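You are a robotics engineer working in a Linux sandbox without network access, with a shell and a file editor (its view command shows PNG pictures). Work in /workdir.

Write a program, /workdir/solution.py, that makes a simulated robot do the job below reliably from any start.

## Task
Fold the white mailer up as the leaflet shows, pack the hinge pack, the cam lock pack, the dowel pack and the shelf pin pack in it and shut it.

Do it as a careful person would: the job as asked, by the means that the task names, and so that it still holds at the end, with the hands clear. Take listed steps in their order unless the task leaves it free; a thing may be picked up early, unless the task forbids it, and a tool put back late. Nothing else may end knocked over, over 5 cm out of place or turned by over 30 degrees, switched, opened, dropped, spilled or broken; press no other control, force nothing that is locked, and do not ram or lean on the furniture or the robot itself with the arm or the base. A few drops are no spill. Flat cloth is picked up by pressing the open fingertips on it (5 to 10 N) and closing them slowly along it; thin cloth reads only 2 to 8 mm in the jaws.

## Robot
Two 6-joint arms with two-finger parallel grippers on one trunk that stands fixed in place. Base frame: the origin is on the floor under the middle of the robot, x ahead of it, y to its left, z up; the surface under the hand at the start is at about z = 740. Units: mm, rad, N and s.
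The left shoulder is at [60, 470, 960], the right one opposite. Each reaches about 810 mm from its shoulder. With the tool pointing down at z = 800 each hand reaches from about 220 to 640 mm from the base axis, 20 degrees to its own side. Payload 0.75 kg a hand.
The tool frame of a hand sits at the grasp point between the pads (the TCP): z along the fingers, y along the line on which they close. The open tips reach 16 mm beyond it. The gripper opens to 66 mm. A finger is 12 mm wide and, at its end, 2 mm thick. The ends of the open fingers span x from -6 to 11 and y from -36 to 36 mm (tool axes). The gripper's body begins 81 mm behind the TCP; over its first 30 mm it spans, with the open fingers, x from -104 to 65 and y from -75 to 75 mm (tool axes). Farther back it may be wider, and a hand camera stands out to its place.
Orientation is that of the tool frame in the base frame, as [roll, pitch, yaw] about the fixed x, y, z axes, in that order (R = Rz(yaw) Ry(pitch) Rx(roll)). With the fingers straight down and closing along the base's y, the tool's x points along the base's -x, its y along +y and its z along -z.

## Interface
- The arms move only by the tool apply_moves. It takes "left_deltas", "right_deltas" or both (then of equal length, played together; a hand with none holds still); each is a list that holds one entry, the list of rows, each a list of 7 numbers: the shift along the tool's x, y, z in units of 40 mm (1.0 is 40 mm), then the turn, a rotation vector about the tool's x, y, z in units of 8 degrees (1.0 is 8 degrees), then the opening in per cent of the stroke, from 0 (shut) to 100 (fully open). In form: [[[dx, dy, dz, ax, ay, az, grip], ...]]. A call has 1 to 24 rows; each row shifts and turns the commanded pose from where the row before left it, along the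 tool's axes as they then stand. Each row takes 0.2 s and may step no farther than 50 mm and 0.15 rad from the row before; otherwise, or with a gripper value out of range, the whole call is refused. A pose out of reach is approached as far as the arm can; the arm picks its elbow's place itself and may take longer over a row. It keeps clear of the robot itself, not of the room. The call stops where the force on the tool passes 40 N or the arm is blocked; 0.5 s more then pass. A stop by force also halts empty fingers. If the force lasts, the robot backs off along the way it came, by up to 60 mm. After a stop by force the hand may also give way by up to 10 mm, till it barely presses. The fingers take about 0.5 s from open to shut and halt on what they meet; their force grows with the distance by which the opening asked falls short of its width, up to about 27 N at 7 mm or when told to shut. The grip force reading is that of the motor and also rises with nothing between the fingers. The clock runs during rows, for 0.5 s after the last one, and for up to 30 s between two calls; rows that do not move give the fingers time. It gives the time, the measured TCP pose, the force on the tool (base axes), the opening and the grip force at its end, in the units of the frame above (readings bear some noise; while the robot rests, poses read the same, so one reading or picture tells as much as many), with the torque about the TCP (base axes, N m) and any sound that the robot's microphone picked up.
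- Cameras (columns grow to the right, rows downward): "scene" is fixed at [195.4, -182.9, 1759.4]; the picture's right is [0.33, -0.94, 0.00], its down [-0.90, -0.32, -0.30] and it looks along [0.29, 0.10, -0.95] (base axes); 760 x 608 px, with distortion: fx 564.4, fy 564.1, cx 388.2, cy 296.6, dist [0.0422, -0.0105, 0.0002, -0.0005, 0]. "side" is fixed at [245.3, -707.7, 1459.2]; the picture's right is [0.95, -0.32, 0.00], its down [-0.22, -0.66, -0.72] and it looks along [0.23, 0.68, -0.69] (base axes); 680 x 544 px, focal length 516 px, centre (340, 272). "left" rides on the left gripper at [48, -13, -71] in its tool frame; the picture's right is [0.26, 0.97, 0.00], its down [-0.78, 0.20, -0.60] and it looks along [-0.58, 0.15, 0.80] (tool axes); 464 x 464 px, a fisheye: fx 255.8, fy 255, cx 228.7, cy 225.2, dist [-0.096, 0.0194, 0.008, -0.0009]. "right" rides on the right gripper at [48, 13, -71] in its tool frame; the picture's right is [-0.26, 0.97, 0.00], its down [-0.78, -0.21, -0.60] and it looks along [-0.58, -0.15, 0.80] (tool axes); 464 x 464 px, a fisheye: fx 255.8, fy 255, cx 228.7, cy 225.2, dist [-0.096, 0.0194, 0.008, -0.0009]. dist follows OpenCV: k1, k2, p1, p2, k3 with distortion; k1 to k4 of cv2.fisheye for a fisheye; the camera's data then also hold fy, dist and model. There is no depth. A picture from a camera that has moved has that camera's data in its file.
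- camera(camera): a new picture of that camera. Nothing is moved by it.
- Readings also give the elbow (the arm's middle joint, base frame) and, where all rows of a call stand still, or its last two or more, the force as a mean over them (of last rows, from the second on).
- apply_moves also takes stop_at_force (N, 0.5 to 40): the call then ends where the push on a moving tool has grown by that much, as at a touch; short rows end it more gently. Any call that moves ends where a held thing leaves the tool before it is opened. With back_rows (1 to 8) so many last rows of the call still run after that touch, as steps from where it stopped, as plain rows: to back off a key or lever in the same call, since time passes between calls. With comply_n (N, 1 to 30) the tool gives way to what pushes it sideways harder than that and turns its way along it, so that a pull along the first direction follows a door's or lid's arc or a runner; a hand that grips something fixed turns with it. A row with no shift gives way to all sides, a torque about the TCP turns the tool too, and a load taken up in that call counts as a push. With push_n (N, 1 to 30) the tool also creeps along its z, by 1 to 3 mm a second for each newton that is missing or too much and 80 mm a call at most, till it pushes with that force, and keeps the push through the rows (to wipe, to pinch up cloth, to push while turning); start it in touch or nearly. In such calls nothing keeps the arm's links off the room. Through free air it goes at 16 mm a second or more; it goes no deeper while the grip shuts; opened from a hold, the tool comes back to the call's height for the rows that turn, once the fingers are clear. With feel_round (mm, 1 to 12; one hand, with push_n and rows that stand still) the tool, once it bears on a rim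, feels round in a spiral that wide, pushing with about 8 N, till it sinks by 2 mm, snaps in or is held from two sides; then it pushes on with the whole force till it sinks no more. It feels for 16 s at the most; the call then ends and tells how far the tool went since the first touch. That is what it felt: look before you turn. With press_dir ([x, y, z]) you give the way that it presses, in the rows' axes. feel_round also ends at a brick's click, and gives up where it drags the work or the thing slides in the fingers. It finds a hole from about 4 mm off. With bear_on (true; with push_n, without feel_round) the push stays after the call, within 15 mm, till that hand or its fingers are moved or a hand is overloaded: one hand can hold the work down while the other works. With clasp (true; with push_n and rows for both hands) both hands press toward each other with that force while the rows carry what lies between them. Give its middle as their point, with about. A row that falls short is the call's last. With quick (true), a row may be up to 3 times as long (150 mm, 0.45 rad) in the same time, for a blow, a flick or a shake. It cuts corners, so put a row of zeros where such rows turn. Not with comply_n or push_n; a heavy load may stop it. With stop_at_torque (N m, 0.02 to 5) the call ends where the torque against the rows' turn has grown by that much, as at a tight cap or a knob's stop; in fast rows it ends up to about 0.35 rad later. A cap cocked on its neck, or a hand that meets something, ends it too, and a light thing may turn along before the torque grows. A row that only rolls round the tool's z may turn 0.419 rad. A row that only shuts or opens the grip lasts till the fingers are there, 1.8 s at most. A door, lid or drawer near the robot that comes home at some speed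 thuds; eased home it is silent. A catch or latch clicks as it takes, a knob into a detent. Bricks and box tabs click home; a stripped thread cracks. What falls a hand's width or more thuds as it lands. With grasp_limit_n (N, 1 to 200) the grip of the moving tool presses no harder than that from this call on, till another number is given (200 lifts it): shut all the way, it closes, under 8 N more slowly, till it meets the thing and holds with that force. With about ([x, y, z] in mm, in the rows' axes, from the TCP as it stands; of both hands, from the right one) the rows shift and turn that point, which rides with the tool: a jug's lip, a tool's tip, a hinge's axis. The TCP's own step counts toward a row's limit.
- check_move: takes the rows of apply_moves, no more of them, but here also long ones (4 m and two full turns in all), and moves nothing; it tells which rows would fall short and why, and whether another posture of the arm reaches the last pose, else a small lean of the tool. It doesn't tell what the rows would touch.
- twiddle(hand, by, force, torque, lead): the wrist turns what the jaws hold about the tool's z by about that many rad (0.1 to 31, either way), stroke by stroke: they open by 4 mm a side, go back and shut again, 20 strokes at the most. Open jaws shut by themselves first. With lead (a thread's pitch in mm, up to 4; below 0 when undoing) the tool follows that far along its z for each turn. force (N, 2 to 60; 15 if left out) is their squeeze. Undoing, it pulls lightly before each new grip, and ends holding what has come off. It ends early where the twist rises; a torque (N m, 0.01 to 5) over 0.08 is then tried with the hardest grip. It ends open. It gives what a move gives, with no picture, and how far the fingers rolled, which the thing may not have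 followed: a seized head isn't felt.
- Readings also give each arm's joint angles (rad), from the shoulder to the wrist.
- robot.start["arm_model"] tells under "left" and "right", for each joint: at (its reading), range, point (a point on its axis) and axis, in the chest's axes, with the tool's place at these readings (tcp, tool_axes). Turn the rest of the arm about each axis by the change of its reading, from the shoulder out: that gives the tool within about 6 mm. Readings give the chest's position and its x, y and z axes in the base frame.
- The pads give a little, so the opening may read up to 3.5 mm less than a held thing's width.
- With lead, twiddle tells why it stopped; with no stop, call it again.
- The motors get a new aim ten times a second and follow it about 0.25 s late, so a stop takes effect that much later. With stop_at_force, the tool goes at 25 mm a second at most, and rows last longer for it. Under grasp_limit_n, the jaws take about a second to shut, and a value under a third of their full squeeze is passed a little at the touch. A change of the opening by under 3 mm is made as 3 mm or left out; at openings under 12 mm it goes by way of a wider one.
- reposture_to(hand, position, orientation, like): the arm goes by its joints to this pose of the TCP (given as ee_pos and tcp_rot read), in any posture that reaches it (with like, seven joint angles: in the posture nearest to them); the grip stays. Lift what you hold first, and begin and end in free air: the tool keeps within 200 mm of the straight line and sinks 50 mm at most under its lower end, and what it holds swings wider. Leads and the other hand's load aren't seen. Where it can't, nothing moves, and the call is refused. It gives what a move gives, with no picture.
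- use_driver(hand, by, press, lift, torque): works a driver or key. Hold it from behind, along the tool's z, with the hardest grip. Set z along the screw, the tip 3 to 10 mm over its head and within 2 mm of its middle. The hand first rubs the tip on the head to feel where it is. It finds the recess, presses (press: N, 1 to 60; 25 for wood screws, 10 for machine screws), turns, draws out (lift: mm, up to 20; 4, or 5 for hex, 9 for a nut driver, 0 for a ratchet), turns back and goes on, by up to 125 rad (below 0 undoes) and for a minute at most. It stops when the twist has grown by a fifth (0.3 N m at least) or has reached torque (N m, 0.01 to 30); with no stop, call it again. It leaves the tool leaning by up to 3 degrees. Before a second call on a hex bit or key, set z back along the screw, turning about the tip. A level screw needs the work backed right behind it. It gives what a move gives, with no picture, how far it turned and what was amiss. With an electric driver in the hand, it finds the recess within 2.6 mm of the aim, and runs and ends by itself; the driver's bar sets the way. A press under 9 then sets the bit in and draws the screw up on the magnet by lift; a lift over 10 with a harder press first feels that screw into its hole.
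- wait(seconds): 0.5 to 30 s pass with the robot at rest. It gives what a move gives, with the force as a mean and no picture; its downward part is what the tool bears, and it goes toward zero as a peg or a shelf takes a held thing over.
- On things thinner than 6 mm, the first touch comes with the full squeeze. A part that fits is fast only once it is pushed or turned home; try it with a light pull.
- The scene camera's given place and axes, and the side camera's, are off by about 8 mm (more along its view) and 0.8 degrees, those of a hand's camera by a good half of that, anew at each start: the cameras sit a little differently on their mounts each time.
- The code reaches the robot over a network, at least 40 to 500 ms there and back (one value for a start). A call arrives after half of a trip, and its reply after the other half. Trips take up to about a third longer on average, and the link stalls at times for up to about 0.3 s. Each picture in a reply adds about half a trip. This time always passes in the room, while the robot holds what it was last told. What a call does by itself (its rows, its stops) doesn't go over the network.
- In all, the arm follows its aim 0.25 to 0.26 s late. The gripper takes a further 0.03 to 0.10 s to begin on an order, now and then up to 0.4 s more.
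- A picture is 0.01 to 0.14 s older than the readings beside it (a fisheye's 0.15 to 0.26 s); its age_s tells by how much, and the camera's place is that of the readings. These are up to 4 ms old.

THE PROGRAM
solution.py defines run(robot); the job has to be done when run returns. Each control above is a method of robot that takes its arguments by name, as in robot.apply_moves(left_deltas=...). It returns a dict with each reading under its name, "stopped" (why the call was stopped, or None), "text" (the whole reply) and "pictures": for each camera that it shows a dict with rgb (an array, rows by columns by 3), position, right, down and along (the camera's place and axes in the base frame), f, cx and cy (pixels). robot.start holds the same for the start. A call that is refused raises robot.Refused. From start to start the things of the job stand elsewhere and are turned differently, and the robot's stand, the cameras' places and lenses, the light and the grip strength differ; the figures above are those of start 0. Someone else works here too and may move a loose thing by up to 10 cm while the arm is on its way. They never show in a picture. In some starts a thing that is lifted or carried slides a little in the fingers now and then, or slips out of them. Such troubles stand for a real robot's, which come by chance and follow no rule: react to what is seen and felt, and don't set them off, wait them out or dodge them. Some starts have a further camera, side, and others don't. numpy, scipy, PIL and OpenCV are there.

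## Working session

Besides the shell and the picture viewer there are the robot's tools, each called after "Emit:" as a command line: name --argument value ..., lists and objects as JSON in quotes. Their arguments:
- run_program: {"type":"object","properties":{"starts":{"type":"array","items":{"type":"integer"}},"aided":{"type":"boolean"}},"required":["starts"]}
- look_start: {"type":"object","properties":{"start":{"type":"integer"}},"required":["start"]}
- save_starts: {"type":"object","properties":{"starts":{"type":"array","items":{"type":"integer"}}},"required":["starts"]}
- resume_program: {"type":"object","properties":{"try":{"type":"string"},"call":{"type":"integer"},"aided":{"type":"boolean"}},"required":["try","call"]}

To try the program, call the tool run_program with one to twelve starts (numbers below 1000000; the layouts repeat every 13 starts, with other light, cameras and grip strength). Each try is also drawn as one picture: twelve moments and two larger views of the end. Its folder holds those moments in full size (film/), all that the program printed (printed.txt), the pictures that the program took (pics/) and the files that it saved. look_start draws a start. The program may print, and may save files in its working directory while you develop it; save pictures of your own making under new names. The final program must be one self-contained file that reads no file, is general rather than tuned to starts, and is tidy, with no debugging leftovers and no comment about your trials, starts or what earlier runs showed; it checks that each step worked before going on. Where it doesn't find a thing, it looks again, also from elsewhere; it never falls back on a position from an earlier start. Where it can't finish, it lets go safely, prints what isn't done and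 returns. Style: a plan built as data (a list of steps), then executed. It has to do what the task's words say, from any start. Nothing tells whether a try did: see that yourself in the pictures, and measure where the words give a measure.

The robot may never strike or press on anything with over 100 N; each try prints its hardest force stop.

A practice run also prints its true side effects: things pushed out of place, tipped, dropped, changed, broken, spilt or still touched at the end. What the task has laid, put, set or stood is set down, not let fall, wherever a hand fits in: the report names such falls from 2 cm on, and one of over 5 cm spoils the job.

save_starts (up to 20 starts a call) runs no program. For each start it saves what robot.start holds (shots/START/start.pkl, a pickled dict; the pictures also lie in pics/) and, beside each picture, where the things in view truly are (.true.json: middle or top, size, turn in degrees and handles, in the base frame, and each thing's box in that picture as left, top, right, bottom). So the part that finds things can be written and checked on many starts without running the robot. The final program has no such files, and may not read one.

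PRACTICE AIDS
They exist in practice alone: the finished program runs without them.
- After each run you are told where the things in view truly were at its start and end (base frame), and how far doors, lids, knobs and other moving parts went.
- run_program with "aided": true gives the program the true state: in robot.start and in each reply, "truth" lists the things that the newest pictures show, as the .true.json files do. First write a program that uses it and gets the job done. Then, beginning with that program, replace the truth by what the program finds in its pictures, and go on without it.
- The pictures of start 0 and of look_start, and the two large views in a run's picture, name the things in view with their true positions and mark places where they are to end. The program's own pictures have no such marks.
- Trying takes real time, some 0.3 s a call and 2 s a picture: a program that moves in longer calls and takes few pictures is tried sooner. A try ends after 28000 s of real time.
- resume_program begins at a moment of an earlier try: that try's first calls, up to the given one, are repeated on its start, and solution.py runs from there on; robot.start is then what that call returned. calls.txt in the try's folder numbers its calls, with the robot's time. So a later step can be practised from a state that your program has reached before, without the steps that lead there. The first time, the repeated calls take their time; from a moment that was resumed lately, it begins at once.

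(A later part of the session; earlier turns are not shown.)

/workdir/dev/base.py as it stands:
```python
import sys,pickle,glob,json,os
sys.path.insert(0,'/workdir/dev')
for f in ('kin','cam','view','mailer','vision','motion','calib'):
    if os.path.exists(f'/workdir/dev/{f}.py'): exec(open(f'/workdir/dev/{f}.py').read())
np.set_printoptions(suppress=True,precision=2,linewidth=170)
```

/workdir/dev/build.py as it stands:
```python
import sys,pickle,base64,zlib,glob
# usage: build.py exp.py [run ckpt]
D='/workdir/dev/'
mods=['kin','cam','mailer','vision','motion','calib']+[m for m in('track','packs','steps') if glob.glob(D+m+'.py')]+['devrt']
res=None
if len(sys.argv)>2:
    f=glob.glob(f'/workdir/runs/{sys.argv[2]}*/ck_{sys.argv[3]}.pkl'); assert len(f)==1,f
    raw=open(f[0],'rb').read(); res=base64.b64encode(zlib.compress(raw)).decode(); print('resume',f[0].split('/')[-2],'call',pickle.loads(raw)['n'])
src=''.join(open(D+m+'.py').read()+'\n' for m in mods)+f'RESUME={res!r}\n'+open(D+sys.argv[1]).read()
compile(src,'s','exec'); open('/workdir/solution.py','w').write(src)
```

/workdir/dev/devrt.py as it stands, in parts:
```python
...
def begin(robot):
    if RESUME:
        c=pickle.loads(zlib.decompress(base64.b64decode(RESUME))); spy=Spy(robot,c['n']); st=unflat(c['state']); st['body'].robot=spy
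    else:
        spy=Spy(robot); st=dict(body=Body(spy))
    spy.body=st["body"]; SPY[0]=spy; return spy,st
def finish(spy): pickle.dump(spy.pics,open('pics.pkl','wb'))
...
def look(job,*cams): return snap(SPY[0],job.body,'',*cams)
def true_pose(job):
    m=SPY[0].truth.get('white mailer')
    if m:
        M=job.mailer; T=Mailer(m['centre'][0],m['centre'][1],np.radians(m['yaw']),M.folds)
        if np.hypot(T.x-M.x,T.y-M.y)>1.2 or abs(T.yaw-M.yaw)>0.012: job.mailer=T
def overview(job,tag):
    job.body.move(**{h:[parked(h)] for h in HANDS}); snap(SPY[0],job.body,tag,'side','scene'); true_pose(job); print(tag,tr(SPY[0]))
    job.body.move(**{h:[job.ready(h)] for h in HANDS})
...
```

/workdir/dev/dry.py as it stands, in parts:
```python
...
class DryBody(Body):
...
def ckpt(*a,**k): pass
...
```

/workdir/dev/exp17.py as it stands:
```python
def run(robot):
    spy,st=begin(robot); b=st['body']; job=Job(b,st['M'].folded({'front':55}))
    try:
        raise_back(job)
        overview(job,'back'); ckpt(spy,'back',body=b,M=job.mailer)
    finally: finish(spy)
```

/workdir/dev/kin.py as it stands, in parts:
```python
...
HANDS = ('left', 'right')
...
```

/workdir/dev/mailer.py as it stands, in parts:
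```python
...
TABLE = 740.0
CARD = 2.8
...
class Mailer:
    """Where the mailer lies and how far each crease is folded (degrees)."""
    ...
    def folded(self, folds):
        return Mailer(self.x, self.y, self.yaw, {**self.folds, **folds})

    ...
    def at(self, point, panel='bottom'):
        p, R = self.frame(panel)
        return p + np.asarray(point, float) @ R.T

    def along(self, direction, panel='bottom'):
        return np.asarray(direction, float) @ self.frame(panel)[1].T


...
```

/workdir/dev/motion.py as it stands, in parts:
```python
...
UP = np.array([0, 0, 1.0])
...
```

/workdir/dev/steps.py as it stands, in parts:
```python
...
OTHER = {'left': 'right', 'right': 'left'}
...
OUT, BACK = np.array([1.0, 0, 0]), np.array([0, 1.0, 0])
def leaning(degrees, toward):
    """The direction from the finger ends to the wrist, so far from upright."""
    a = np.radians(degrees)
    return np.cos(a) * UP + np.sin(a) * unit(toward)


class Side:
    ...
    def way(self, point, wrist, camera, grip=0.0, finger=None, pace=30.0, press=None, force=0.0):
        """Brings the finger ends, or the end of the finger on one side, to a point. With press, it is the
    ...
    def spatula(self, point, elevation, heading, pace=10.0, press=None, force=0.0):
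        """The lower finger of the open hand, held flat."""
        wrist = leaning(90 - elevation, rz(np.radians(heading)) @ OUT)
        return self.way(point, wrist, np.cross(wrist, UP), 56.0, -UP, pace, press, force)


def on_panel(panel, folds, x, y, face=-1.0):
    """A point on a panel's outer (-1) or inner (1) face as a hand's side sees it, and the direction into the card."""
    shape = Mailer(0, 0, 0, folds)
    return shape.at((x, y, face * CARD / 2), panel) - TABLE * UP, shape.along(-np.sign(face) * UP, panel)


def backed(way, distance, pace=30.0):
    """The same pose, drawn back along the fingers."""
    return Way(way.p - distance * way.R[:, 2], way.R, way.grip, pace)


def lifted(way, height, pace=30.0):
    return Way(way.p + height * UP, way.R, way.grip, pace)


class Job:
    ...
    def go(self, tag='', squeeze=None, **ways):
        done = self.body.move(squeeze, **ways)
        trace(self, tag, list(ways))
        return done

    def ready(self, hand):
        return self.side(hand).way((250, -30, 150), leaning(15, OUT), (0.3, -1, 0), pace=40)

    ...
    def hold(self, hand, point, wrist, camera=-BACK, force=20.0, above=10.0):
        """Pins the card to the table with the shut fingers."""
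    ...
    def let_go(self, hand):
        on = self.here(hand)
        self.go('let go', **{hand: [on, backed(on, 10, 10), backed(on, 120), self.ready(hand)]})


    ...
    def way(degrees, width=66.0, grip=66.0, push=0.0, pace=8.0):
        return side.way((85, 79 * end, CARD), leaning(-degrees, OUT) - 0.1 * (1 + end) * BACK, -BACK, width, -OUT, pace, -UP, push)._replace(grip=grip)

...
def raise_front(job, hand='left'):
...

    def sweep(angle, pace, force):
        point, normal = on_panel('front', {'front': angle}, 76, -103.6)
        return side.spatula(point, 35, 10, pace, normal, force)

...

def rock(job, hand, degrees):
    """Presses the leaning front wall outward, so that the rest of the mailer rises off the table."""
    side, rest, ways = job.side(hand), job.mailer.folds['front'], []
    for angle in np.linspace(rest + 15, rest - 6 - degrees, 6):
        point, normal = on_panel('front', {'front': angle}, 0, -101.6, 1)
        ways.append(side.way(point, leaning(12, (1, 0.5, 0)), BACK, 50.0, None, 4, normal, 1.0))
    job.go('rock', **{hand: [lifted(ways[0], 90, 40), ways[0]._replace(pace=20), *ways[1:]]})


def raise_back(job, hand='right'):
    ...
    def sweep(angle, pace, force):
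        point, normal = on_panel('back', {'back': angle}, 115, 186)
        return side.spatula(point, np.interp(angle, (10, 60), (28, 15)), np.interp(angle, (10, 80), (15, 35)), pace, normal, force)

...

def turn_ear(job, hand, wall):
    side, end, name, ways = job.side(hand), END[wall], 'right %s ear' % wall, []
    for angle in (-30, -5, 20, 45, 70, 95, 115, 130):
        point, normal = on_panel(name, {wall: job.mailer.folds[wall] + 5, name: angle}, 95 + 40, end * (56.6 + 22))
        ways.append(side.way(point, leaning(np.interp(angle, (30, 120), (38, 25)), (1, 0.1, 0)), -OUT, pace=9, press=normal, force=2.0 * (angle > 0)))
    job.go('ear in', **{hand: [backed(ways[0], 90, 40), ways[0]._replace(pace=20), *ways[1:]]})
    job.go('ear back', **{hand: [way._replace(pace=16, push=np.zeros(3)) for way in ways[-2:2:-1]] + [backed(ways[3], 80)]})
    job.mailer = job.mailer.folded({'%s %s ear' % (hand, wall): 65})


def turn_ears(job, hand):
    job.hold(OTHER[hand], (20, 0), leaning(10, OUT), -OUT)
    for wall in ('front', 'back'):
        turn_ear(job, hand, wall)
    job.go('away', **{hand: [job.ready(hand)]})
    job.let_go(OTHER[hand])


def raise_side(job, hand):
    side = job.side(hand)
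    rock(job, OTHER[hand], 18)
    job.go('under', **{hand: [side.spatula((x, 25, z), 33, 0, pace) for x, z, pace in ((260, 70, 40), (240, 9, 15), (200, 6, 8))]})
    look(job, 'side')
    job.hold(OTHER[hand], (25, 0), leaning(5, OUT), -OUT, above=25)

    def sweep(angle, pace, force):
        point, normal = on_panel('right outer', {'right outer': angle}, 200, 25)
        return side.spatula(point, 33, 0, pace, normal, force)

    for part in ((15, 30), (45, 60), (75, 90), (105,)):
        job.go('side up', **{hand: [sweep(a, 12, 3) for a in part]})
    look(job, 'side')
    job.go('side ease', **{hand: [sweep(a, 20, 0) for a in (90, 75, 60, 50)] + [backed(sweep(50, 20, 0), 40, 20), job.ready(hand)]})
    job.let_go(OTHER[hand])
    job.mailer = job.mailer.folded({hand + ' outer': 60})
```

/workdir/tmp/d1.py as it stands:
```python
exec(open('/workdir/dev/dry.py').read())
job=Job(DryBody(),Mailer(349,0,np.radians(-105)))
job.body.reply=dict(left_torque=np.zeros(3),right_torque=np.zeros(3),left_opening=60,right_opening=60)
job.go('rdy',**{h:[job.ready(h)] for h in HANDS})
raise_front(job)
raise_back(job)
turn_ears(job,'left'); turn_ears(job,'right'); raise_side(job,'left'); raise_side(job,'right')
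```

```bash
cd /workdir/dev; python3 - <<'E'
s=open('steps.py').read()
a=s.index("def rock("); b=s.index("    def sweep(angle, pace, force):\n        point, normal = on_panel('back'")
s=s[:a]+'''def front_grip(side, angle, lean, height=0.0, grip=0.0, pace=8.0, force=0.0):
    """The jaws round the front wall, which stands at this angle."""
    point = on_panel('front', {'front': angle}, 24, -56.6 - 34, 0.0)[0] + height * UP
    return side.way(point, leaning(lean, -BACK), -OUT, grip, None, pace)._replace(push=-force * UP)


def lift_front(job, hand, height):
    """Lifts the mailer by its front wall, so that a finger can get under its flaps."""
    side, rest = job.side(hand), job.mailer.folds['front']
    around = front_grip(side, rest - 8, 12, 3, 56.0, 12)
    job.go('around', **{hand: [lifted(around, 90, 40), around]})
    job.go('pinch', **{hand: [around._replace(grip=20.0)] * 2 + [front_grip(side, rest, 12, 2, 0.0, 2), front_grip(side, 78, 12, 2, pace=3)]})
    job.go('lift', **{hand: [front_grip(side, 84, 6, height)]})


def lower_front(job, hand):
    side = job.side(hand)
    job.go('lower', **{hand: [front_grip(side, 88, 2, 10), front_grip(side, 88, 2, 0, pace=4, force=3)]})
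    off = front_grip(side, 60, 6, 6, 56.0, 4)
    job.go('release', **{hand: [front_grip(side, 88, 2, 0, 12.0), front_grip(side, 88, 2, 0, 24.0), off, lifted(off, 60, 20)]})


def raise_back(job, hand='right'):
    side = job.side(hand)
    lift_front(job, OTHER[hand], 80)
    look(job, 'side')
    job.go('under', **{hand: [side.spatula((x, y, z), 33, 15, pace) for x, y, z, pace in (
        (190, 190, 70, 40), (160, 185, 7, 15), (115, 175, 5, 8))]})
    lower_front(job, OTHER[hand])
    look(job, 'side')
    job.hold(OTHER[hand], (0, 12), leaning(28, (1, -0.7, 0)), BACK, 22)

'''+s[b:]
s=s.replace("on_panel('back', {'back': angle}, 115, 186)","on_panel('back', {'back': angle}, 115, 180)").replace("np.interp(angle, (10, 60), (28, 15))","np.interp(angle, (5, 60), (33, 15))")
s=s.replace("""    rock(job, OTHER[hand], 18)
    job.go('under', **{hand: [side.spatula((x, 25, z), 33, 0, pace) for x, z, pace in ((260, 70, 40), (240, 9, 15), (200, 6, 8))]})
    look(job, 'side')
    job.hold(OTHER[hand], (25, 0), leaning(5, OUT), -OUT, above=25)
""","""    lift_front(job, OTHER[hand], 40)
    job.go('under', **{hand: [side.spatula((x, -10, z), 33, 0, pace) for x, z, pace in ((260, 70, 40), (240, 7, 15), (200, 5, 8))]})
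    lower_front(job, OTHER[hand])
    look(job, 'side')
    job.hold(OTHER[hand], (25, 0), leaning(5, OUT), -OUT, above=15)
""").replace("{'right outer': angle}, 200, 25)","{'right outer': angle}, 200, -10)")
s=s.replace("return shape.at((x, y, face * CARD / 2), panel) - TABLE * UP, shape.along(-np.sign(face) * UP, panel)","return shape.at((x, y, face * CARD / 2), panel) - TABLE * UP, shape.along(UP, panel)")
open('steps.py','w').write(s)
E
python3 ../tmp/d1.py | sed -n '12,32p'; python3 build.py exp17.py 029 front
```

```text
let go       r rows  14 room 0.37(j1) step 0.14 table  47 plat  66 hands 180 body - fingers -
around       l rows  27 room 0.41(j5) step 0.15 table  98 plat   8 hands 168 body - fingers -
pinch        l rows  10 room 0.41(j5) step 0.01 table  98 plat   8 hands 195 body - fingers 0 front
lift         l rows  11 room 0.47(j5) step 0.03 table 113 plat  23 hands 162 body - fingers -
under        r rows  20 room 0.38(j1) step 0.19 table  17 plat  85 hands 161 body - fingers -
lower        l rows  12 room 0.54(j1) step 0.02 table 110 plat  35 hands 185 body - fingers -
release      l rows  12 room 0.54(j1) step 0.05 table 110 plat  25 hands 185 body - fingers 1 front
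hold         l rows  43 room 0.35(j4) step 0.15 table  52 plat  47 hands 153 body 15 front fingers -
back up      r rows   6 room 0.39(j1) step 0.04 table  23 plat 162 hands 145 body - fingers -
back up      r rows   6 room 0.46(j1) step 0.04 table  61 plat 160 hands 128 body - fingers -
back up      r rows   6 room 0.52(j1) step 0.03 table  88 plat 156 hands  98 body - fingers -
back up      r rows   2 room 0.63(j1) step 0.04 table 102 plat 140 hands  88 body - fingers -
back up      r rows   2 room 0.65(j1) step 0.03 table  98 plat 124 hands  83 body - fingers -
back ease    r rows  22 room 0.48(j1) step 0.17 table  77 plat  66 hands  89 body - fingers -
let go       l rows  29 room 0.35(j4) step 0.12 table  52 plat  46 hands 206 body 15 front fingers -
hold         r rows  23 room 0.28(j5) step 0.15 table  82 plat  68 hands 195 body - fingers -
ear in       l rows  45 room 0.65(j1) step 0.09 table  19 plat  60 hands  28 body - fingers 0 left front ear
ear back     l rows  13 room 0.66(j1) step 0.06 table  48 plat  92 hands  39 body - fingers -
ear in       l rows  28 room 0.31(j1) step 0.19 table  21 plat 148 hands  28 body 1 left wing fingers 0 left back ear
ear back     l rows  11 room 0.48(j1) step 0.05 table  48 plat 154 hands  40 body 13 left wing fingers -
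away         l rows  15 room 0.65(j1) step 0.11 table 121 plat 142 hands 149 body - fingers -
resume 029_start0 call 95
```

```bash
cd /workdir/dev; sed -i 's/rest - 8, 12, 3, 56.0/rest - 8, 6, 3, 56.0/; s/front_grip(side, rest, 12, 2, 0.0, 2), front_grip(side, 78, 12, 2, pace=3)/front_grip(side, rest, 6, 2, 0.0, 2), front_grip(side, 84, 6, 2, pace=3)/' steps.py; python3 build.py exp17.py 029 front
```

```text
resume 029_start0 call 95
```

Emit:
resume_program --try "029_start0" --call 95 --aided true

```text
start 0: the program ran to its end; ended at 478 s after 24 calls; force stops 0; side effects: none; picture: runs/031_start0/film.png
truly, at the start (base frame, mm): white mailer middle [339.0, -84.0, 741.0], turned -121.0 degrees; hinge pack middle [683.0, 164.0, 751.0], turned 13.0 degrees; white mailer inside top [342.0, -86.0, 743.0], turned -121.0 degrees; cam lock pack middle [479.0, 331.0, 749.0], turned 121.0 degrees; dowel pack middle [385.0, -405.0, 749.0], turned -13.0 degrees; shelf pin pack middle [567.0, -364.0, 748.0], turned 8.0 degrees; white mailer left front ear middle [329.0, 62.0, 741.0], turned to -0.0 degrees (shut 90.0, open 0.0); white mailer left outer wall middle [406.0, 25.0, 741.0], turned to -0.0 degrees (shut 90.0, open 0.0); white mailer left wall top middle [423.0, 53.0, 741.0], turned to 0.0 degrees (shut 90.0, open 0.0); white mailer left inner wall middle [440.0, 81.0, 741.0], turned to 0.0 degrees (shut 90.0, open 0.0); white mailer front wall middle [266.0, -39.0, 741.0], turned to 0.0 degrees (shut 90.0, open 0.0); white mailer right back ear middle [348.0, -231.0, 741.0], turned to 0.0 degrees (shut 90.0, open 0.0); white mailer left back ear middle [474.0, -26.0, 741.0], turned to 0.0 degrees (shut 90.0, open 0.0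); white mailer right outer wall middle [272.0, -193.0, 741.0], turned to -0.0 degrees (shut 90.0, open 0.0); white mailer right lid wing middle [428.0, -266.0, 741.0], turned to 0.0 degrees (shut 90.0, open 0.0); white mailer back wall middle [412.0, -129.0, 741.0], turned to -0.0 degrees (shut 90.0, open 0.0)
truly, at the end (base frame, mm): white mailer middle [362.0, -7.0, 742.0], turned -103.0 degrees; hinge pack middle [683.0, 164.0, 751.0], turned 13.0 degrees; white mailer inside top [366.0, -8.0, 743.0], turned -103.0 degrees; cam lock pack middle [479.0, 331.0, 749.0], turned 121.0 degrees; dowel pack middle [385.0, -405.0, 749.0], turned -13.0 degrees; shelf pin pack middle [567.0, -364.0, 748.0], turned 8.0 degrees; white mailer left inner wall middle [407.0, 181.0, 743.0], turned to 0.1 degrees (shut 90.0, open 0.0); white mailer right inner wall middle [317.0, -194.0, 742.0], turned to 0.0 degrees (shut 90.0, open 0.0); white mailer left wall top middle [400.0, 150.0, 743.0], turned to 0.3 degrees (shut 90.0, open 0.0); white mailer right wall top middle [325.0, -163.0, 742.0], turned to 0.2 degrees (shut 90.0, open 0.0); white mailer left front ear middle [327.0, 123.0, 771.0], turned to 21.8 degrees (shut 90.0, open 0.0); white mailer right front ear middle [264.0, -106.0, 766.0], turned to 0.8 degrees (shut 90.0, open 0.0); white mailer left outer wall middle [392.0, 118.0, 742.0], turned to 0.6 degrees (shut 90.0, open 0.0); white mailer right outer wall middle [333.0, -131.0, 742.0], turned to 0.1 degrees (shut 90.0, open 0.0); white mailer right back ear middle [415.0, -142.0, 752.0], turned to 0.9 degrees (shut 90.0, open 0.0); white mailer left back ear middle [471.0, 91.0, 751.0], turned to 0.4 degrees (shut 90.0, open 0.0)
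truly, parts that move: white mailer left front ear turns from 90 (shut) to 0 (open) degrees: -0 at the start, -0 to 22 on the way, 21.8 at the end; white mailer left outer wall turns from 90 (shut) to 0 (open) degrees: -0 at the start, -0 to 1.1 on the way, 0.6 at the end; white mailer left wall top turns from 90 (shut) to 0 (open) degrees: 0 at the start, 0 to 0.3 on the way, 0.3 at the end; white mailer left inner wall turns from 90 (shut) to 0 (open) degrees: 0 at the start, 0 to 0.1 on the way, 0.1 at the end; white mailer front wall turns from 90 (shut) to 0 (open) degrees: 0 at the start, 0 to 87.6 on the way, 54.4 at the end; white mailer right back ear turns from 90 (shut) to 0 (open) degrees: 0 at the start, 0 to 0.9 on the way, 0.9 at the end; white mailer left back ear turns from 90 (shut) to 0 (open) degrees: 0 at the start, 0 to 0.4 on the way, 0.4 at the end; white mailer right outer wall turns from 90 (shut) to 0 (open) degrees: -0 at the start, -0 to 0.5 on the way, 0.1 at the end
97 around | l [-26.2 -79.   26.8] e[-2.2  0.8 -2.5] F[0.7 1.  1.9] o55  M[350.0, -7.0, 741.0] -104.0 t0 fw=54 lfe=22 rfe=1
98 pinch | l [-22.8 -62.2  34.9] e[ 1.2 -2.  -2.3] F[-3.7 -4.8  1.9] o2  M[348.0, -11.0, 743.0] -104.0 t2 bw=1 fw=81 lfe=22 rfe=1
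99 lift | l [-24.7 -60.3 112.7] e[-0.7 -0.1 -2.6] F[-0.  -0.2 -3.1] o2  M[347.0, -9.0, 806.0] -104.0 t17 bw=3 fw=66 lfe=22 rfe=1
101 under | r [103.1 174.2  28. ] e[ 2.9  3.1 -0.4] F[ 4.  -3.9  1.8] o57  M[348.0, -8.0, 808.0] -104.0 t17 bw=3 fw=66 lfe=22 lid=2 rbe=1 rfe=1 rlw=2
102 lower | l [-25.2 -58.5  32.1] e[-1.2 -0.7 -3.3] F[ 2.8 -0.   9. ] o2  M[350.0, -8.0, 742.0] -104.0 t1 bw=4 fw=88 lfe=22 lid=2 rbe=1 rfe=1 rlw=5
103 release | l [-25.8 -72.7  95.5] e[-1.8  0.9 -1.3] F[-0.4 -0.8 -3.2] o56  M[362.0, -7.0, 744.0] -104.0 t1 bw=2 fw=54 lfe=22 low=1 lid=2 rbe=1 rfe=1 rlw=3
106 hold | l [-1.9 13.7  3.2] e[-1.9  1.7 -1.7] F[ 1.2  2.3 21.7] o0  M[362.0, -6.0, 741.0] -103.0 t0 bw=4 fw=54 lfe=22 low=1 lid=2 rbe=1 rfe=1 rlw=6
107 back up | r [100.3 156.6  82. ] e[-3.7 -4.6 -3.3] F[-1.6  2.9 -6.9] o57  M[362.0, -6.0, 741.0] -103.0 t0 bw=24 fw=54 lfe=22 low=1 lid=5 rbe=1 rfe=1 rlw=24
108 back up | r [109.2 116.7 129.9] e[ 0.5 -2.5 -2.8] F[-1.8  7.1 -5.1] o57  M[362.0, -6.0, 741.0] -103.0 t0 bw=53 fw=54 lfe=22 low=1 lid=6 rbe=1 rlw=31
109 back up | r [108.8  50.8 148.3] e[-0.2 -7.1 -3.5] F[-3.2  5.2 -2.6] o56  M[362.0, -6.0, 741.0] -103.0 t0 bw=26 fw=54 lfe=22 low=1 rbe=1 rfe=1 rlw=22
110 back up | r [109.7  25.4 146.1] e[  0.6 -11.   -4.8] F[-2.1  4.  -2.5] o56  M[362.0, -6.0, 741.0] -103.0 t0 bw=20 fw=54 lfe=22 low=1 rbe=1 rfe=1
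111 back up | r [109.7   9.2 142.9] e[  0.7 -10.4  -4.7] F[-2.4  3.7 -3.6] o56  M[362.0, -6.0, 741.0] -103.0 t0 bw=20 fw=54 lfe=22 low=1 rbe=1 rfe=1
113 back ease | r [247.8 -29.  152.3] e[-2.2  1.   2.3] F[-3.9  2.7 -0.4] o0  M[362.0, -6.0, 741.0] -103.0 t0 bw=20 fw=54 lfe=22 low=1 rbe=1 rfe=1
115 let go | l [-250.1  -29.2  151.2] e[-0.1  0.8  1.2] F[ 0.7 -0.1 -2.1] o0  M[362.0, -7.0, 742.0] -103.0 t0 lfe=22 rbe=1 rfe=1
back M[362.0, -7.0, 742.0] -103.0 t0 lfe=22 rbe=1 rfe=1 rlw=22
CKPT back 119
```

```bash
cd /workdir/dev; python3 - <<'E'
s=open('steps.py').read()
a=s.index("def front_grip("); b=s.index("def turn_ear(")
s=s[:a]+'''def front_grip(side, angle, lean, shift=(0, 0, 0), grip=0.0, pace=8.0, force=0.0):
    """The jaws round the front wall, which stands at this angle."""
    point = on_panel('front', {'front': angle}, 24, -56.6 - 34, 0.0)[0] + shift
    return side.way(point, leaning(lean, -BACK), -OUT, grip, None, pace)._replace(push=-force * UP)


def lift_front(job, hand, length, degrees):
    """Lifts the mailer by its front wall, so that a finger can get under its flaps. Gives the way down again."""
    side, rest = job.side(hand), job.mailer.folds['front']
    around = front_grip(side, rest - 8, 6, 3 * UP, 56.0, 12)
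    job.go('around', **{hand: [lifted(around, 90, 40), around]})
    arc = [front_grip(side, 84, 6, (0, length * (1 - np.cos(a)), 2 + length * np.sin(a)), pace=12) for a in np.radians(np.linspace(0, degrees, 4))]
    job.go('lift', **{hand: [around._replace(grip=20.0)] * 2 + [front_grip(side, rest, 6, 2 * UP, 0.0, 2), arc[0]._replace(pace=3), *arc[1:]]})
    off = front_grip(side, 60, 6, 6 * UP, 56.0, 6)
    return arc[-2:0:-1] + [front_grip(side, 84, 6, 8 * UP), front_grip(side, 84, 6, pace=4), front_grip(side, 84, 6, -12 * BACK, 18.0, 4), off, lifted(off, 60, 20)]


def raise_back(job, hand='right'):
    side = job.side(hand)
    way_down = lift_front(job, OTHER[hand], 334, 22)
    job.go('under', **{hand: [side.spatula((x, y, z), 33, 12, pace) for x, y, z, pace in (
        (140, 250, 70, 40), (105, 240, 6, 15), (62, 234, 4, 8))]})
    look(job, 'side')
    job.go('lower', **{OTHER[hand]: way_down})
    job.hold(OTHER[hand], (0, 12), leaning(28, (1, -0.7, 0)), BACK, 22)

    def sweep(angle, pace, force):
        point, normal = on_panel('lid', {'back': angle, 'lid': 2.5 * force}, 62, 236)
        return side.spatula(point, np.interp(angle, (5, 60), (33, 15)), np.interp(angle, (10, 80), (12, 25)), pace, normal, force)

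    for part in ((10, 20, 30), (45, 60), (75, 90), (100,), (108,)):
        job.go('back up', **{hand: [sweep(a, 16, 2.5) for a in part]})
    look(job, 'side')
    job.go('back ease', **{hand: [sweep(a, 25, 0) for a in (90, 75, 60, 50)] + [backed(sweep(50, 20, 0), 90, 20), job.ready(hand)]})
    job.let_go(OTHER[hand])
    job.mailer = job.mailer.folded({'back': 58})


'''+s[b:]
s=s.replace("np.cross(wrist, UP), 56.0, -UP","np.cross(wrist, UP), 60.0, -UP")
s=s.replace("    lift_front(job, OTHER[hand], 40)","    way_down = lift_front(job, OTHER[hand], 113, 20)").replace("    lower_front(job, OTHER[hand])\n","    job.go('lower', **{OTHER[hand]: way_down})\n")
open('steps.py','w').write(s)
E
python3 ../tmp/d1.py | sed -n '12,25p'; python3 build.py exp17.py 029 front
```

```text
let go       r rows  14 room 0.37(j1) step 0.14 table  47 plat  66 hands 180 body - fingers -
around       l rows  27 room 0.55(j5) step 0.15 table 102 plat  18 hands 165 body - fingers -
lift         l rows  23 room 0.55(j5) step 0.03 table 102 plat  18 hands 157 body - fingers 0 front
under        r rows  19 room 0.20(j1) step 0.21 table  17 plat  90 hands 150 body - fingers -
lower        l rows  22 room 0.56(j5) step 0.05 table 108 plat  24 hands 207 body - fingers 0 front
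hold         l rows  43 room 0.35(j4) step 0.15 table  52 plat  47 hands 174 body 15 front fingers -
back up      r rows   7 room 0.23(j1) step 0.03 table  29 plat 160 hands 162 body - fingers -
back up      r rows   6 room 0.44(j1) step 0.04 table 105 plat 174 hands 127 body - fingers -
back up      r rows   6 room 0.62(j1) step 0.05 table 145 plat 150 hands  66 body - fingers -
back up      r rows   2 room 0.79(j1) step 0.05 table 156 plat 122 hands  50 body - fingers -
back up      r rows   2 room 0.82(j1) step 0.04 table 149 plat  99 hands  44 body - fingers -
back ease    r rows  22 room 0.49(j1) step 0.20 table 121 plat  66 hands  48 body - fingers -
let go       l rows  29 room 0.35(j4) step 0.12 table  52 plat  46 hands 206 body 15 front fingers -
hold         r rows  23 room 0.28(j5) step 0.15 table  82 plat  68 hands 195 body - fingers -
resume 029_start0 call 95
```

Emit:
resume_program --try "029_start0" --call 95 --aided true

```text
start 0: the program ran to its end; ended at 476 s after 21 calls; force stops 0; side effects: none; picture: runs/032_start0/film.png
truly, at the start (base frame, mm): white mailer middle [339.0, -84.0, 741.0], turned -121.0 degrees; hinge pack middle [683.0, 164.0, 751.0], turned 13.0 degrees; white mailer inside top [342.0, -86.0, 743.0], turned -121.0 degrees; cam lock pack middle [479.0, 331.0, 749.0], turned 121.0 degrees; dowel pack middle [385.0, -405.0, 749.0], turned -13.0 degrees; shelf pin pack middle [567.0, -364.0, 748.0], turned 8.0 degrees; white mailer left front ear middle [329.0, 62.0, 741.0], turned to -0.0 degrees (shut 90.0, open 0.0); white mailer left outer wall middle [406.0, 25.0, 741.0], turned to -0.0 degrees (shut 90.0, open 0.0); white mailer left wall top middle [423.0, 53.0, 741.0], turned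 to 0.0 degrees (shut 90.0, open 0.0); white mailer left inner wall middle [440.0, 81.0, 741.0], turned to 0.0 degrees (shut 90.0, open 0.0); white mailer front wall middle [266.0, -39.0, 741.0], turned to 0.0 degrees (shut 90.0, open 0.0); white mailer right back ear middle [348.0, -231.0, 741.0], turned to 0.0 degrees (shut 90.0, open 0.0); white mailer left back ear middle [474.0, -26.0, 741.0], turned to 0.0 degrees (shut 90.0, open 0.0); white mailer right outer wall middle [272.0, -193.0, 741.0], turned to -0.0 degrees (shut 90.0, open 0.0); white mailer right lid wing middle [428.0, -266.0, 741.0], turned to 0.0 degrees (shut 90.0, open 0.0); white mailer back wall middle [412.0, -129.0, 741.0], turned to -0.0 degrees (shut 90.0, open 0.0)
truly, at the end (base frame, mm): white mailer middle [352.0, -6.0, 741.0], turned -104.0 degrees; hinge pack middle [683.0, 164.0, 751.0], turned 13.0 degrees; white mailer inside top [356.0, -6.0, 743.0], turned -104.0 degrees; cam lock pack middle [479.0, 331.0, 749.0], turned 121.0 degrees; dowel pack middle [385.0, -405.0, 749.0], turned -13.0 degrees; shelf pin pack middle [567.0, -364.0, 748.0], turned 8.0 degrees; white mailer left inner wall middle [398.0, 182.0, 742.0], turned to -0.0 degrees (shut 90.0, open 0.0); white mailer right inner wall middle [306.0, -193.0, 742.0], turned to 0.0 degrees (shut 90.0, open 0.0); white mailer left wall top middle [391.0, 151.0, 742.0], turned to 0.2 degrees (shut 90.0, open 0.0); white mailer right wall top middle [314.0, -162.0, 742.0], turned to 0.2 degrees (shut 90.0, open 0.0); white mailer left front ear middle [317.0, 125.0, 770.0], turned to 21.8 degrees (shut 90.0, open 0.0); white mailer right front ear middle [253.0, -105.0, 765.0], turned to 0.8 degrees (shut 90.0, open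 0.0); white mailer left outer wall middle [383.0, 119.0, 742.0], turned to 0.1 degrees (shut 90.0, open 0.0); white mailer right outer wall middle [322.0, -130.0, 742.0], turned to 0.2 degrees (shut 90.0, open 0.0); white mailer left back ear middle [456.0, 92.0, 760.0], turned to 0.1 degrees (shut 90.0, open 0.0); white mailer right back ear middle [399.0, -140.0, 760.0], turned to 0.9 degrees (shut 90.0, open 0.0)
truly, parts that move: white mailer left front ear turns from 90 (shut) to 0 (open) degrees: -0 at the start, -0 to 22 on the way, 21.8 at the end; white mailer left outer wall turns from 90 (shut) to 0 (open) degrees: -0 at the start, -0 to 0.3 on the way, 0.1 at the end; white mailer left wall top turns from 90 (shut) to 0 (open) degrees: 0 at the start, 0 to 0.3 on the way, 0.2 at the end; white mailer left inner wall turns from 90 (shut) to 0 (open) degrees: 0 at the start, 0 to 0 on the way, -0 at the end; white mailer front wall turns from 90 (shut) to 0 (open) degrees: 0 at the start, 0 to 58.4 on the way, 54.4 at the end; white mailer right back ear turns from 90 (shut) to 0 (open) degrees: 0 at the start, 0 to 0.9 on the way, 0.9 at the end; white mailer left back ear turns from 90 (shut) to 0 (open) degrees: 0 at the start, 0 to 0.1 on the way, 0.1 at the end; white mailer right outer wall turns from 90 (shut) to 0 (open) degrees: -0 at the start, -0 to 0.5 on the way, 0.2 at the end
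97 around | l [-26.2 -79.   26.8] e[-2.2  0.8 -2.5] F[0.7 1.  1.9] o55  M[350.0, -7.0, 741.0] -104.0 t0 fw=54 lfe=22 rfe=1
98 lift | l [-23.2 -36.8 159.4] e[ 0.8 -1.  -2.9] F[ 1.  -0.6 -2.8] o2  M[367.0, -15.0, 845.0] -104.0 t25 bw=3 fw=58 lfe=22 rfe=1
99 under | r [ 51.6 238.2  30.5] e[5.5 7.6 1.3] F[ 5.5 -5.8  1.7] o60  M[370.0, -11.0, 846.0] -102.0 t26 bw=2 fw=58 lfe=22 lid=2 rbe=1 rfe=1 rlw=1 tf=1
101 lower | l [-26.  -72.7  94.6] e[-2.   0.9 -2.2] F[-0.8 -0.1 -4.1] o56  M[354.0, -6.0, 742.0] -102.0 t0 bw=2 fw=54 lfe=22 lid=2 rbe=1 rfe=1 rlw=1 tf=1
103 hold | l [-0.9 14.6  3.7] e[-0.9  2.6 -1.1] F[ 2.6  4.1 20.6] o0  M[354.0, -5.0, 741.0] -102.0 t0 bw=2 fw=54 lfe=22 lid=2 rfe=1 rlw=1 tf=1
104 back up | r [ 49.5 201.8 121.4] e[-0.4 -2.1 -4.5] F[-4.3  5.7 -5.1] o61  M[354.0, -5.0, 741.0] -102.0 t0 bw=29 fw=54 lfe=22 lid=11 rfe=1 rlw=1 tf=1
105 back up | r [ 53.7 133.6 184.7] e[-1.  -3.3 -4.8] F[-4.3  6.1 -2.6] o61  M[354.0, -5.0, 741.0] -102.0 t0 bw=60 fw=54 lfe=22 lid=11 rbe=1 rlw=1 tf=1
106 back up | r [ 53.8  40.1 206.8] e[-1.1 -6.  -2.9] F[-2.6  5.4 -2. ] o60  M[354.0, -5.0, 741.0] -102.0 t0 bw=92 fw=54 lfe=22 lid=10 rbe=1 rlw=1 tf=1
107 back up | r [ 58.2  25.2 205.6] e[ 3.3 10.1 -0.2] F[-3.6  9.4 -1.4] o60  M[354.0, -5.0, 741.0] -102.0 t0 bw=88 fw=54 lfe=22 lid=22 rbe=1 rlw=1 tf=4
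108 back up | r [ 59.7   8.8 200. ] e[ 4.7 17.6  1.2] F[-2.9 10.2 -0.6] o60  M[352.0, -5.0, 741.0] -104.0 t0 bw=83 fw=54 lfe=22 lid=35 rbe=1 rlw=1 tf=6
110 back ease | r [247.4 -29.3 151.7] e[-2.6  0.7  1.7] F[-3.1  2.2 -0.3] o0  M[352.0, -5.0, 741.0] -104.0 t0 bw=41 fw=54 lfe=22 lid=14 rbe=1 rfe=1
112 let go | l [-250.4  -29.4  150.5] e[-0.4  0.6  0.5] F[ 0.   0.6 -2.4] o0  M[352.0, -6.0, 741.0] -104.0 t0 lfe=22 rbe=1 rfe=1
back M[352.0, -6.0, 741.0] -104.0 t0 lfe=22 rbe=1 rfe=1 rlw=1
CKPT back 116
```

```bash
cd /workdir/dev; python3 - <<'E'
s=open('steps.py').read()
s=s.replace("job.hold(OTHER[hand], (0, 12), leaning(28, (1, -0.7, 0)), BACK, 22)","job.hold(OTHER[hand], (0, -20), leaning(24, (1, -0.7, 0)), BACK, 24)")
s=s.replace("(75, 90), (100,), (108,)):\n        job.go('back up'","(75, 90), (96,), (101,)):\n        job.go('back up'")
s=s.replace("{'back': angle, 'lid': 2.5 * force}","{'back': angle, 'lid': 4.5 * force}").replace("sweep(a, 16, 2.5) for a in part","sweep(a, 16, 2.2) for a in part")
s=s.replace("for a in (90, 75, 60, 50)] + [backed(sweep(50, 20, 0), 90, 20)","for a in (90, 75, 60, 45)] + [backed(sweep(45, 20, 0), 90, 20)")
s=s.replace("folded({'back': 58})","folded({'back': 52})")
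open('steps.py','w').write(s)
E
python3 ../tmp/d1.py | sed -n '17,40p'; python3 build.py exp17.py 029 front
```

```text
hold         l rows  42 room 0.38(j4) step 0.15 table  60 plat  22 hands 192 body 19 left front ear fingers -
back up      r rows   7 room 0.24(j1) step 0.04 table  32 plat 161 hands 184 body - fingers -
back up      r rows   6 room 0.46(j1) step 0.04 table 111 plat 177 hands 141 body - fingers -
back up      r rows   6 room 0.63(j1) step 0.05 table 148 plat 143 hands  75 body - fingers -
back up      r rows   2 room 0.79(j1) step 0.03 table 157 plat 126 hands  60 body - fingers -
back up      r rows   1 room 0.82(j1) step 0.05 table 154 plat 112 hands  50 body - fingers -
back ease    r rows  22 room 0.46(j1) step 0.20 table 114 plat  66 hands  62 body - fingers -
let go       l rows  29 room 0.38(j4) step 0.11 table  60 plat  22 hands 196 body 19 left front ear fingers -
hold         r rows  23 room 0.28(j5) step 0.15 table  82 plat  68 hands 195 body - fingers -
ear in       l rows  45 room 0.65(j1) step 0.09 table  19 plat  60 hands  28 body - fingers 0 left front ear
ear back     l rows  13 room 0.66(j1) step 0.06 table  48 plat  92 hands  39 body - fingers -
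ear in       l rows  28 room 0.30(j1) step 0.19 table  17 plat 148 hands  28 body 6 left wing fingers 0 left back ear
ear back     l rows  11 room 0.47(j1) step 0.05 table  48 plat 156 hands  40 body 24 left wing fingers -
away         l rows  15 room 0.64(j1) step 0.11 table 122 plat 142 hands 149 body - fingers -
let go       r rows  21 room 0.28(j5) step 0.15 table  82 plat  66 hands 195 body - fingers -
hold         l rows  25 room 0.40(j1) step 0.14 table  82 plat  97 hands 195 body - fingers -
ear in       r rows  86 room 0.27(j4) step 0.13 table  19 plat -29 hands  28 body - fingers 0 right front ear
ear back     r rows  32 room 0.27(j4) step 0.12 table  48 plat  -1 hands  34 body - fingers -
ear in       r rows  48 room 0.40(j4) step 0.12 table  17 plat  52 hands  28 body 6 right wing fingers 0 right back ear
ear back     r rows  21 room 0.40(j4) step 0.12 table  48 plat  82 hands  34 body 22 right wing fingers -
away         r rows  15 room 0.56(j4) step 0.07 table 120 plat  66 hands 149 body - fingers -
let go       l rows  23 room 0.40(j1) step 0.14 table  82 plat  97 hands 195 body - fingers -
   UNREACHABLE right [266.  -3. 859.] [ 1.2   0.61  1.29 -0.11  1.23  3.07]
   UNREACHABLE right [266.  -3. 769.] [ 1.2   0.75  1.36 -0.12  1.02  3.1 ]
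resume 029_start0 call 95
```

Emit:
resume_program --try "029_start0" --call 95 --aided true

```text
start 0: the program ran to its end; ended at 476 s after 21 calls; force stops 0; side effects: none; picture: runs/033_start0/film.png
truly, at the start (base frame, mm): white mailer middle [339.0, -84.0, 741.0], turned -121.0 degrees; hinge pack middle [683.0, 164.0, 751.0], turned 13.0 degrees; white mailer inside top [342.0, -86.0, 743.0], turned -121.0 degrees; cam lock pack middle [479.0, 331.0, 749.0], turned 121.0 degrees; dowel pack middle [385.0, -405.0, 749.0], turned -13.0 degrees; shelf pin pack middle [567.0, -364.0, 748.0], turned 8.0 degrees; white mailer left front ear middle [329.0, 62.0, 741.0], turned to -0.0 degrees (shut 90.0, open 0.0); white mailer left outer wall middle [406.0, 25.0, 741.0], turned to -0.0 degrees (shut 90.0, open 0.0); white mailer left wall top middle [423.0, 53.0, 741.0], turned to 0.0 degrees (shut 90.0, open 0.0); white mailer left inner wall middle [440.0, 81.0, 741.0], turned to 0.0 degrees (shut 90.0, open 0.0); white mailer front wall middle [266.0, -39.0, 741.0], turned to 0.0 degrees (shut 90.0, open 0.0); white mailer right back ear middle [348.0, -231.0, 741.0], turned to 0.0 degrees (shut 90.0, open 0.0); white mailer left back ear middle [474.0, -26.0, 741.0], turned to 0.0 degrees (shut 90.0, open 0.0); white mailer right outer wall middle [272.0, -193.0, 741.0], turned to -0.0 degrees (shut 90.0, open 0.0); white mailer right lid wing middle [428.0, -266.0, 741.0], turned to 0.0 degrees (shut 90.0, open 0.0); white mailer back wall middle [412.0, -129.0, 741.0], turned to -0.0 degrees (shut 90.0, open 0.0)
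truly, at the end (base frame, mm): white mailer middle [360.0, -5.0, 741.0], turned -102.0 degrees; hinge pack middle [683.0, 164.0, 751.0], turned 13.0 degrees; white mailer inside top [363.0, -5.0, 743.0], turned -102.0 degrees; cam lock pack middle [479.0, 331.0, 749.0], turned 121.0 degrees; dowel pack middle [385.0, -405.0, 749.0], turned -13.0 degrees; shelf pin pack middle [567.0, -364.0, 748.0], turned 8.0 degrees; white mailer left inner wall middle [398.0, 185.0, 742.0], turned to -0.0 degrees (shut 90.0, open 0.0); white mailer right inner wall middle [321.0, -194.0, 742.0], turned to 0.0 degrees (shut 90.0, open 0.0); white mailer left wall top middle [392.0, 153.0, 742.0], turned to 0.2 degrees (shut 90.0, open 0.0); white mailer right wall top middle [327.0, -162.0, 742.0], turned to 0.2 degrees (shut 90.0, open 0.0); white mailer left front ear middle [319.0, 124.0, 770.0], turned to 21.8 degrees (shut 90.0, open 0.0); white mailer right front ear middle [264.0, -108.0, 765.0], turned to 0.8 degrees (shut 90.0, open 0.0); white mailer left outer wall middle [385.0, 121.0, 742.0], turned to 0.2 degrees (shut 90.0, open 0.0); white mailer right outer wall middle [334.0, -130.0, 742.0], turned to 0.4 degrees (shut 90.0, open 0.0); white mailer left back ear middle [457.0, 98.0, 763.0], turned to 0.1 degrees (shut 90.0, open 0.0); white mailer right back ear middle [409.0, -137.0, 763.0], turned to 0.9 degrees (shut 90.0, open 0.0)
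truly, parts that move: white mailer left front ear turns from 90 (shut) to 0 (open) degrees: -0 at the start, -0 to 22 on the way, 21.8 at the end; white mailer left outer wall turns from 90 (shut) to 0 (open) degrees: -0 at the start, -0 to 0.3 on the way, 0.2 at the end; white mailer left wall top turns from 90 (shut) to 0 (open) degrees: 0 at the start, 0 to 0.3 on the way, 0.2 at the end; white mailer left inner wall turns from 90 (shut) to 0 (open) degrees: 0 at the start, 0 to 0 on the way, -0 at the end; white mailer front wall turns from 90 (shut) to 0 (open) degrees: 0 at the start, 0 to 58.3 on the way, 54.5 at the end; white mailer right back ear turns from 90 (shut) to 0 (open) degrees: 0 at the start, 0 to 0.9 on the way, 0.9 at the end; white mailer left back ear turns from 90 (shut) to 0 (open) degrees: 0 at the start, 0 to 0.1 on the way, 0.1 at the end; white mailer right outer wall turns from 90 (shut) to 0 (open) degrees: -0 at the start, -0 to 0.5 on the way, 0.4 at the end
97 around | l [-26.2 -79.   26.8] e[-2.2  0.8 -2.5] F[0.7 1.  1.9] o55  M[350.0, -7.0, 741.0] -104.0 t0 fw=54 lfe=22 rfe=1
98 lift | l [-23.5 -37.1 159.9] e[ 0.5 -1.3 -2.5] F[ 1.  -0.6 -2.8] o2  M[367.0, -15.0, 845.0] -104.0 t25 bw=2 fw=58 lfe=22 rfe=1
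99 under | r [ 51.7 238.4  30.9] e[5.7 7.8 1.7] F[ 5.2 -5.8  1.6] o60  M[370.0, -11.0, 847.0] -102.0 t26 bw=2 fw=58 lfe=22 lid=2 rbe=1 rfe=1 rlw=1 tf=1
101 lower | l [-26.1 -72.1  95. ] e[-2.1  1.5 -1.9] F[-0.8  0.1 -4. ] o56  M[360.0, -5.0, 742.0] -102.0 t0 bw=2 fw=54 lfe=22 lid=2 rbe=1 rfe=1 rlw=1 tf=1
103 hold | l [ -1.5 -18.6   3. ] e[-1.5  1.4 -1.6] F[ 0.4  1.7 26.2] o0  M[359.0, -4.0, 741.0] -102.0 t0 bw=2 fw=54 lfe=22 lid=2 rbe=1 rfe=1 rlw=1 tf=1
104 back up | r [ 49.3 198.4 127.9] e[-0.6 -1.1 -4. ] F[-4.1  6.5 -5.5] o61  M[359.0, -4.0, 741.0] -102.0 t0 bw=33 fw=54 lfe=22 lid=10 rfe=1 rlw=1 tf=1
105 back up | r [ 53.4 126.6 189.6] e[-1.4 -3.5 -3. ] F[-3.2  6.8 -4.3] o60  M[359.0, -4.0, 741.0] -102.0 t0 bw=65 fw=54 lfe=22 lid=10 rfe=1 rlw=1 tf=1
106 back up | r [ 55.2  32.9 206.2] e[ 0.3 -5.5 -2.8] F[-2.9  5.9 -2. ] o60  M[359.0, -4.0, 741.0] -102.0 t0 bw=96 fw=54 lfe=22 lid=10 rfe=1 rlw=1 tf=1
107 back up | r [ 55.4  14.4 203. ] e[ 0.4 -5.6 -3.5] F[-3.7  5.2 -3.1] o60  M[359.0, -4.0, 741.0] -102.0 t0 bw=102 fw=54 lfe=22 lid=10 rfe=1 rlw=1 tf=1
108 back up | r [ 55.1  -1.1 200.1] e[ 0.1 -5.8 -2.8] F[-3.1  4.4 -2.2] o60  M[359.0, -4.0, 741.0] -102.0 t0 bw=107 fw=54 lfe=22 lid=10 rfe=1 rlw=1 tf=1
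110 back ease | r [248.  -29.9 151.2] e[-2.   0.1  1.2] F[-3.9  1.8 -0.1] o0  M[359.0, -4.0, 741.0] -102.0 t0 bw=49 fw=54 lfe=22 rbe=1 rfe=1
112 let go | l [-250.3  -28.9  150.4] e[-0.3  1.1  0.4] F[ 0.1 -1.5 -3.3] o0  M[360.0, -5.0, 741.0] -102.0 t0 lfe=22 rfe=1
back M[360.0, -5.0, 741.0] -102.0 t0 lfe=22 rbe=1 rfe=1 rlw=1
CKPT back 116
```

```bash
cd /workdir/dev; python3 - <<'E'
s=open('steps.py').read()
s=s.replace('''def lift_front(job, hand, length, degrees):
    """Lifts the mailer by its front wall, so that a finger can get under its flaps. Gives the way down again."""''','''def lift_front(job, hand, length, degrees, goal=None):
    """Lifts the mailer by its front wall, so that a finger can get under its flaps. Gives the way down again."""''')
s=s.replace('''    arc = [front_grip(side, 84, 6, (0, length''','''    pinch = [around._replace(grip=20.0)] * 2 + [front_grip(side, rest, 6, 2 * UP, 0.0, 2), front_grip(side, 84, 6, 2 * UP, pace=3)]
    if goal is not None:
        job.mailer = Mailer(*goal, job.mailer.folds)
        side = job.side(hand)
    arc = [front_grip(side, 84, 6, (0, length''')
s=s.replace("[around._replace(grip=20.0)] * 2 + [front_grip(side, rest, 6, 2 * UP, 0.0, 2), arc[0]._replace(pace=3), *arc[1:]]})","pinch + arc[1:]})")
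s=s.replace("folded({'back': 52})","folded({'back': 49})")
s=s.replace("def raise_back(","""def shift_mailer(job, hand, goal):
    job.go('lower', **{hand: lift_front(job, hand, 113, 8, goal) + [job.ready(hand)]})


def raise_back(""")
open('steps.py','w').write(s)
E
cat > ../tmp/d1.py <<'E'
exec(open('/workdir/dev/dry.py').read())
job=Job(DryBody(),Mailer(360,-5,np.radians(-102),{'front':55,'back':49,'left front ear':22}))
job.body.reply=dict(left_torque=np.zeros(3),right_torque=np.zeros(3),left_opening=60,right_opening=60)
job.go('rdy',**{h:[job.ready(h)] for h in HANDS})
shift_mailer(job,'left',(370,0,np.radians(-90)))
turn_ears(job,'left'); turn_ears(job,'right'); raise_side(job,'left'); raise_side(job,'right')
E
python3 ../tmp/d1.py
cat > exp18.py <<'E'
def run(robot):
    spy,st=begin(robot); b=st['body']; job=Job(b,st['M'].folded({'front':55,'back':49}))
    try:
        shift_mailer(job,'left',(370,0,np.radians(-90))); overview(job,'sq'); ckpt(spy,'sq',body=b,M=job.mailer)
        turn_ears(job,'left'); look(job,'left'); true_pose(job); turn_ears(job,'right')
        overview(job,'ears'); ckpt(spy,'ears',body=b,M=job.mailer)
    finally: finish(spy)
E
python3 build.py exp18.py 033 back
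```

```text
rdy          l+r rows   7 room 0.79(j2) step 0.12 table 212 plat  84 hands 390 body - fingers -
around       l rows  27 room 0.50(j5) step 0.15 table 102 plat  18 hands 165 body - fingers -
lift         l rows  19 room 0.33(j5) step 0.04 table 102 plat  18 hands 181 body - fingers 0 front
lower        l rows  31 room 0.30(j5) step 0.15 table 108 plat  30 hands 162 body - fingers 0 front
hold         r rows  22 room 0.39(j1) step 0.14 table  82 plat  87 hands 195 body - fingers -
ear in       l rows  57 room 0.52(j4) step 0.08 table  19 plat  30 hands  28 body - fingers 0 left front ear
ear back     l rows  18 room 0.54(j4) step 0.10 table  48 plat  70 hands  34 body - fingers 4 left front ear
ear in       l rows  34 room 0.44(j1) step 0.14 table  16 plat 109 hands  29 body 9 left wing fingers 0 left back ear
ear back     l rows  14 room 0.58(j1) step 0.06 table  49 plat 143 hands  40 body 30 left wing fingers -
away         l rows  15 room 0.80(j1) step 0.10 table 122 plat 110 hands 149 body - fingers -
let go       r rows  22 room 0.39(j1) step 0.15 table  82 plat 112 hands 195 body - fingers -
hold         l rows  24 room 0.39(j1) step 0.15 table  82 plat 112 hands 195 body - fingers -
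ear in       r rows  57 room 0.52(j4) step 0.08 table  19 plat  30 hands  28 body - fingers 0 right front ear
ear back     r rows  18 room 0.54(j4) step 0.10 table  48 plat  70 hands  34 body - fingers -
ear in       r rows  34 room 0.44(j1) step 0.14 table  16 plat 109 hands  29 body 9 right wing fingers 0 right back ear
ear back     r rows  14 room 0.58(j1) step 0.06 table  49 plat 143 hands  40 body 30 right wing fingers -
away         r rows  15 room 0.80(j1) step 0.10 table 122 plat 110 hands 149 body - fingers -
let go       l rows  22 room 0.39(j1) step 0.15 table  82 plat 112 hands 195 body - fingers -
around       r rows  26 room 0.28(j5) step 0.15 table 102 plat  23 hands 165 body - fingers -
lift         r rows  17 room 0.28(j5) step 0.02 table 102 plat  23 hands 173 body - fingers 0 front
under        l rows  19 room 0.61(j1) step 0.18 table  18 plat 109 hands 161 body - fingers -
lower        r rows  15 room 0.30(j5) step 0.05 table 108 plat  30 hands 142 body - fingers 0 front
hold         r rows  11 room 0.36(j1) step 0.13 table  81 plat 102 hands 139 body - fingers -
side up      l rows   5 room 0.64(j1) step 0.04 table  29 plat 107 hands 124 body - fingers -
side up      l rows   6 room 0.77(j1) step 0.03 table  72 plat 117 hands  91 body - fingers -
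side up      l rows   6 room 0.77(j4) step 0.02 table 106 plat 118 hands  50 body - fingers -
side up      l rows   3 room 0.73(j4) step 0.02 table 114 plat 118 hands  30 body - fingers -
side ease    l rows  17 room 0.75(j4) step 0.18 table  92 plat 112 hands  39 body - fingers -
let go       r rows  23 room 0.36(j1) step 0.15 table  81 plat 112 hands 180 body - fingers -
around       l rows  26 room 0.28(j5) step 0.15 table 102 plat  23 hands 165 body - fingers -
lift         l rows  17 room 0.28(j5) step 0.02 table 102 plat  23 hands 173 body - fingers 0 front
under        r rows  19 room 0.61(j1) step 0.18 table  18 plat 109 hands 161 body - fingers -
lower        l rows  15 room 0.30(j5) step 0.05 table 108 plat  30 hands 142 body - fingers 0 front
hold         l rows  11 room 0.36(j1) step 0.13 table  81 plat 102 hands 139 body 9 left inner fingers -
side up      r rows   5 room 0.64(j1) step 0.04 table  29 plat 107 hands 124 body - fingers -
side up      r rows   6 room 0.77(j1) step 0.03 table  72 plat 117 hands  91 body - fingers -
side up      r rows   6 room 0.77(j4) step 0.02 table 106 plat 118 hands  50 body - fingers -
side up      r rows   3 room 0.73(j4) step 0.02 table 114 plat 118 hands  30 body - fingers -
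side ease    r rows  17 room 0.75(j4) step 0.18 table  92 plat 112 hands  39 body - fingers -
let go       l rows  23 room 0.36(j1) step 0.15 table  81 plat 112 hands 180 body 9 left inner fingers -
resume 033_start0 call 116
```

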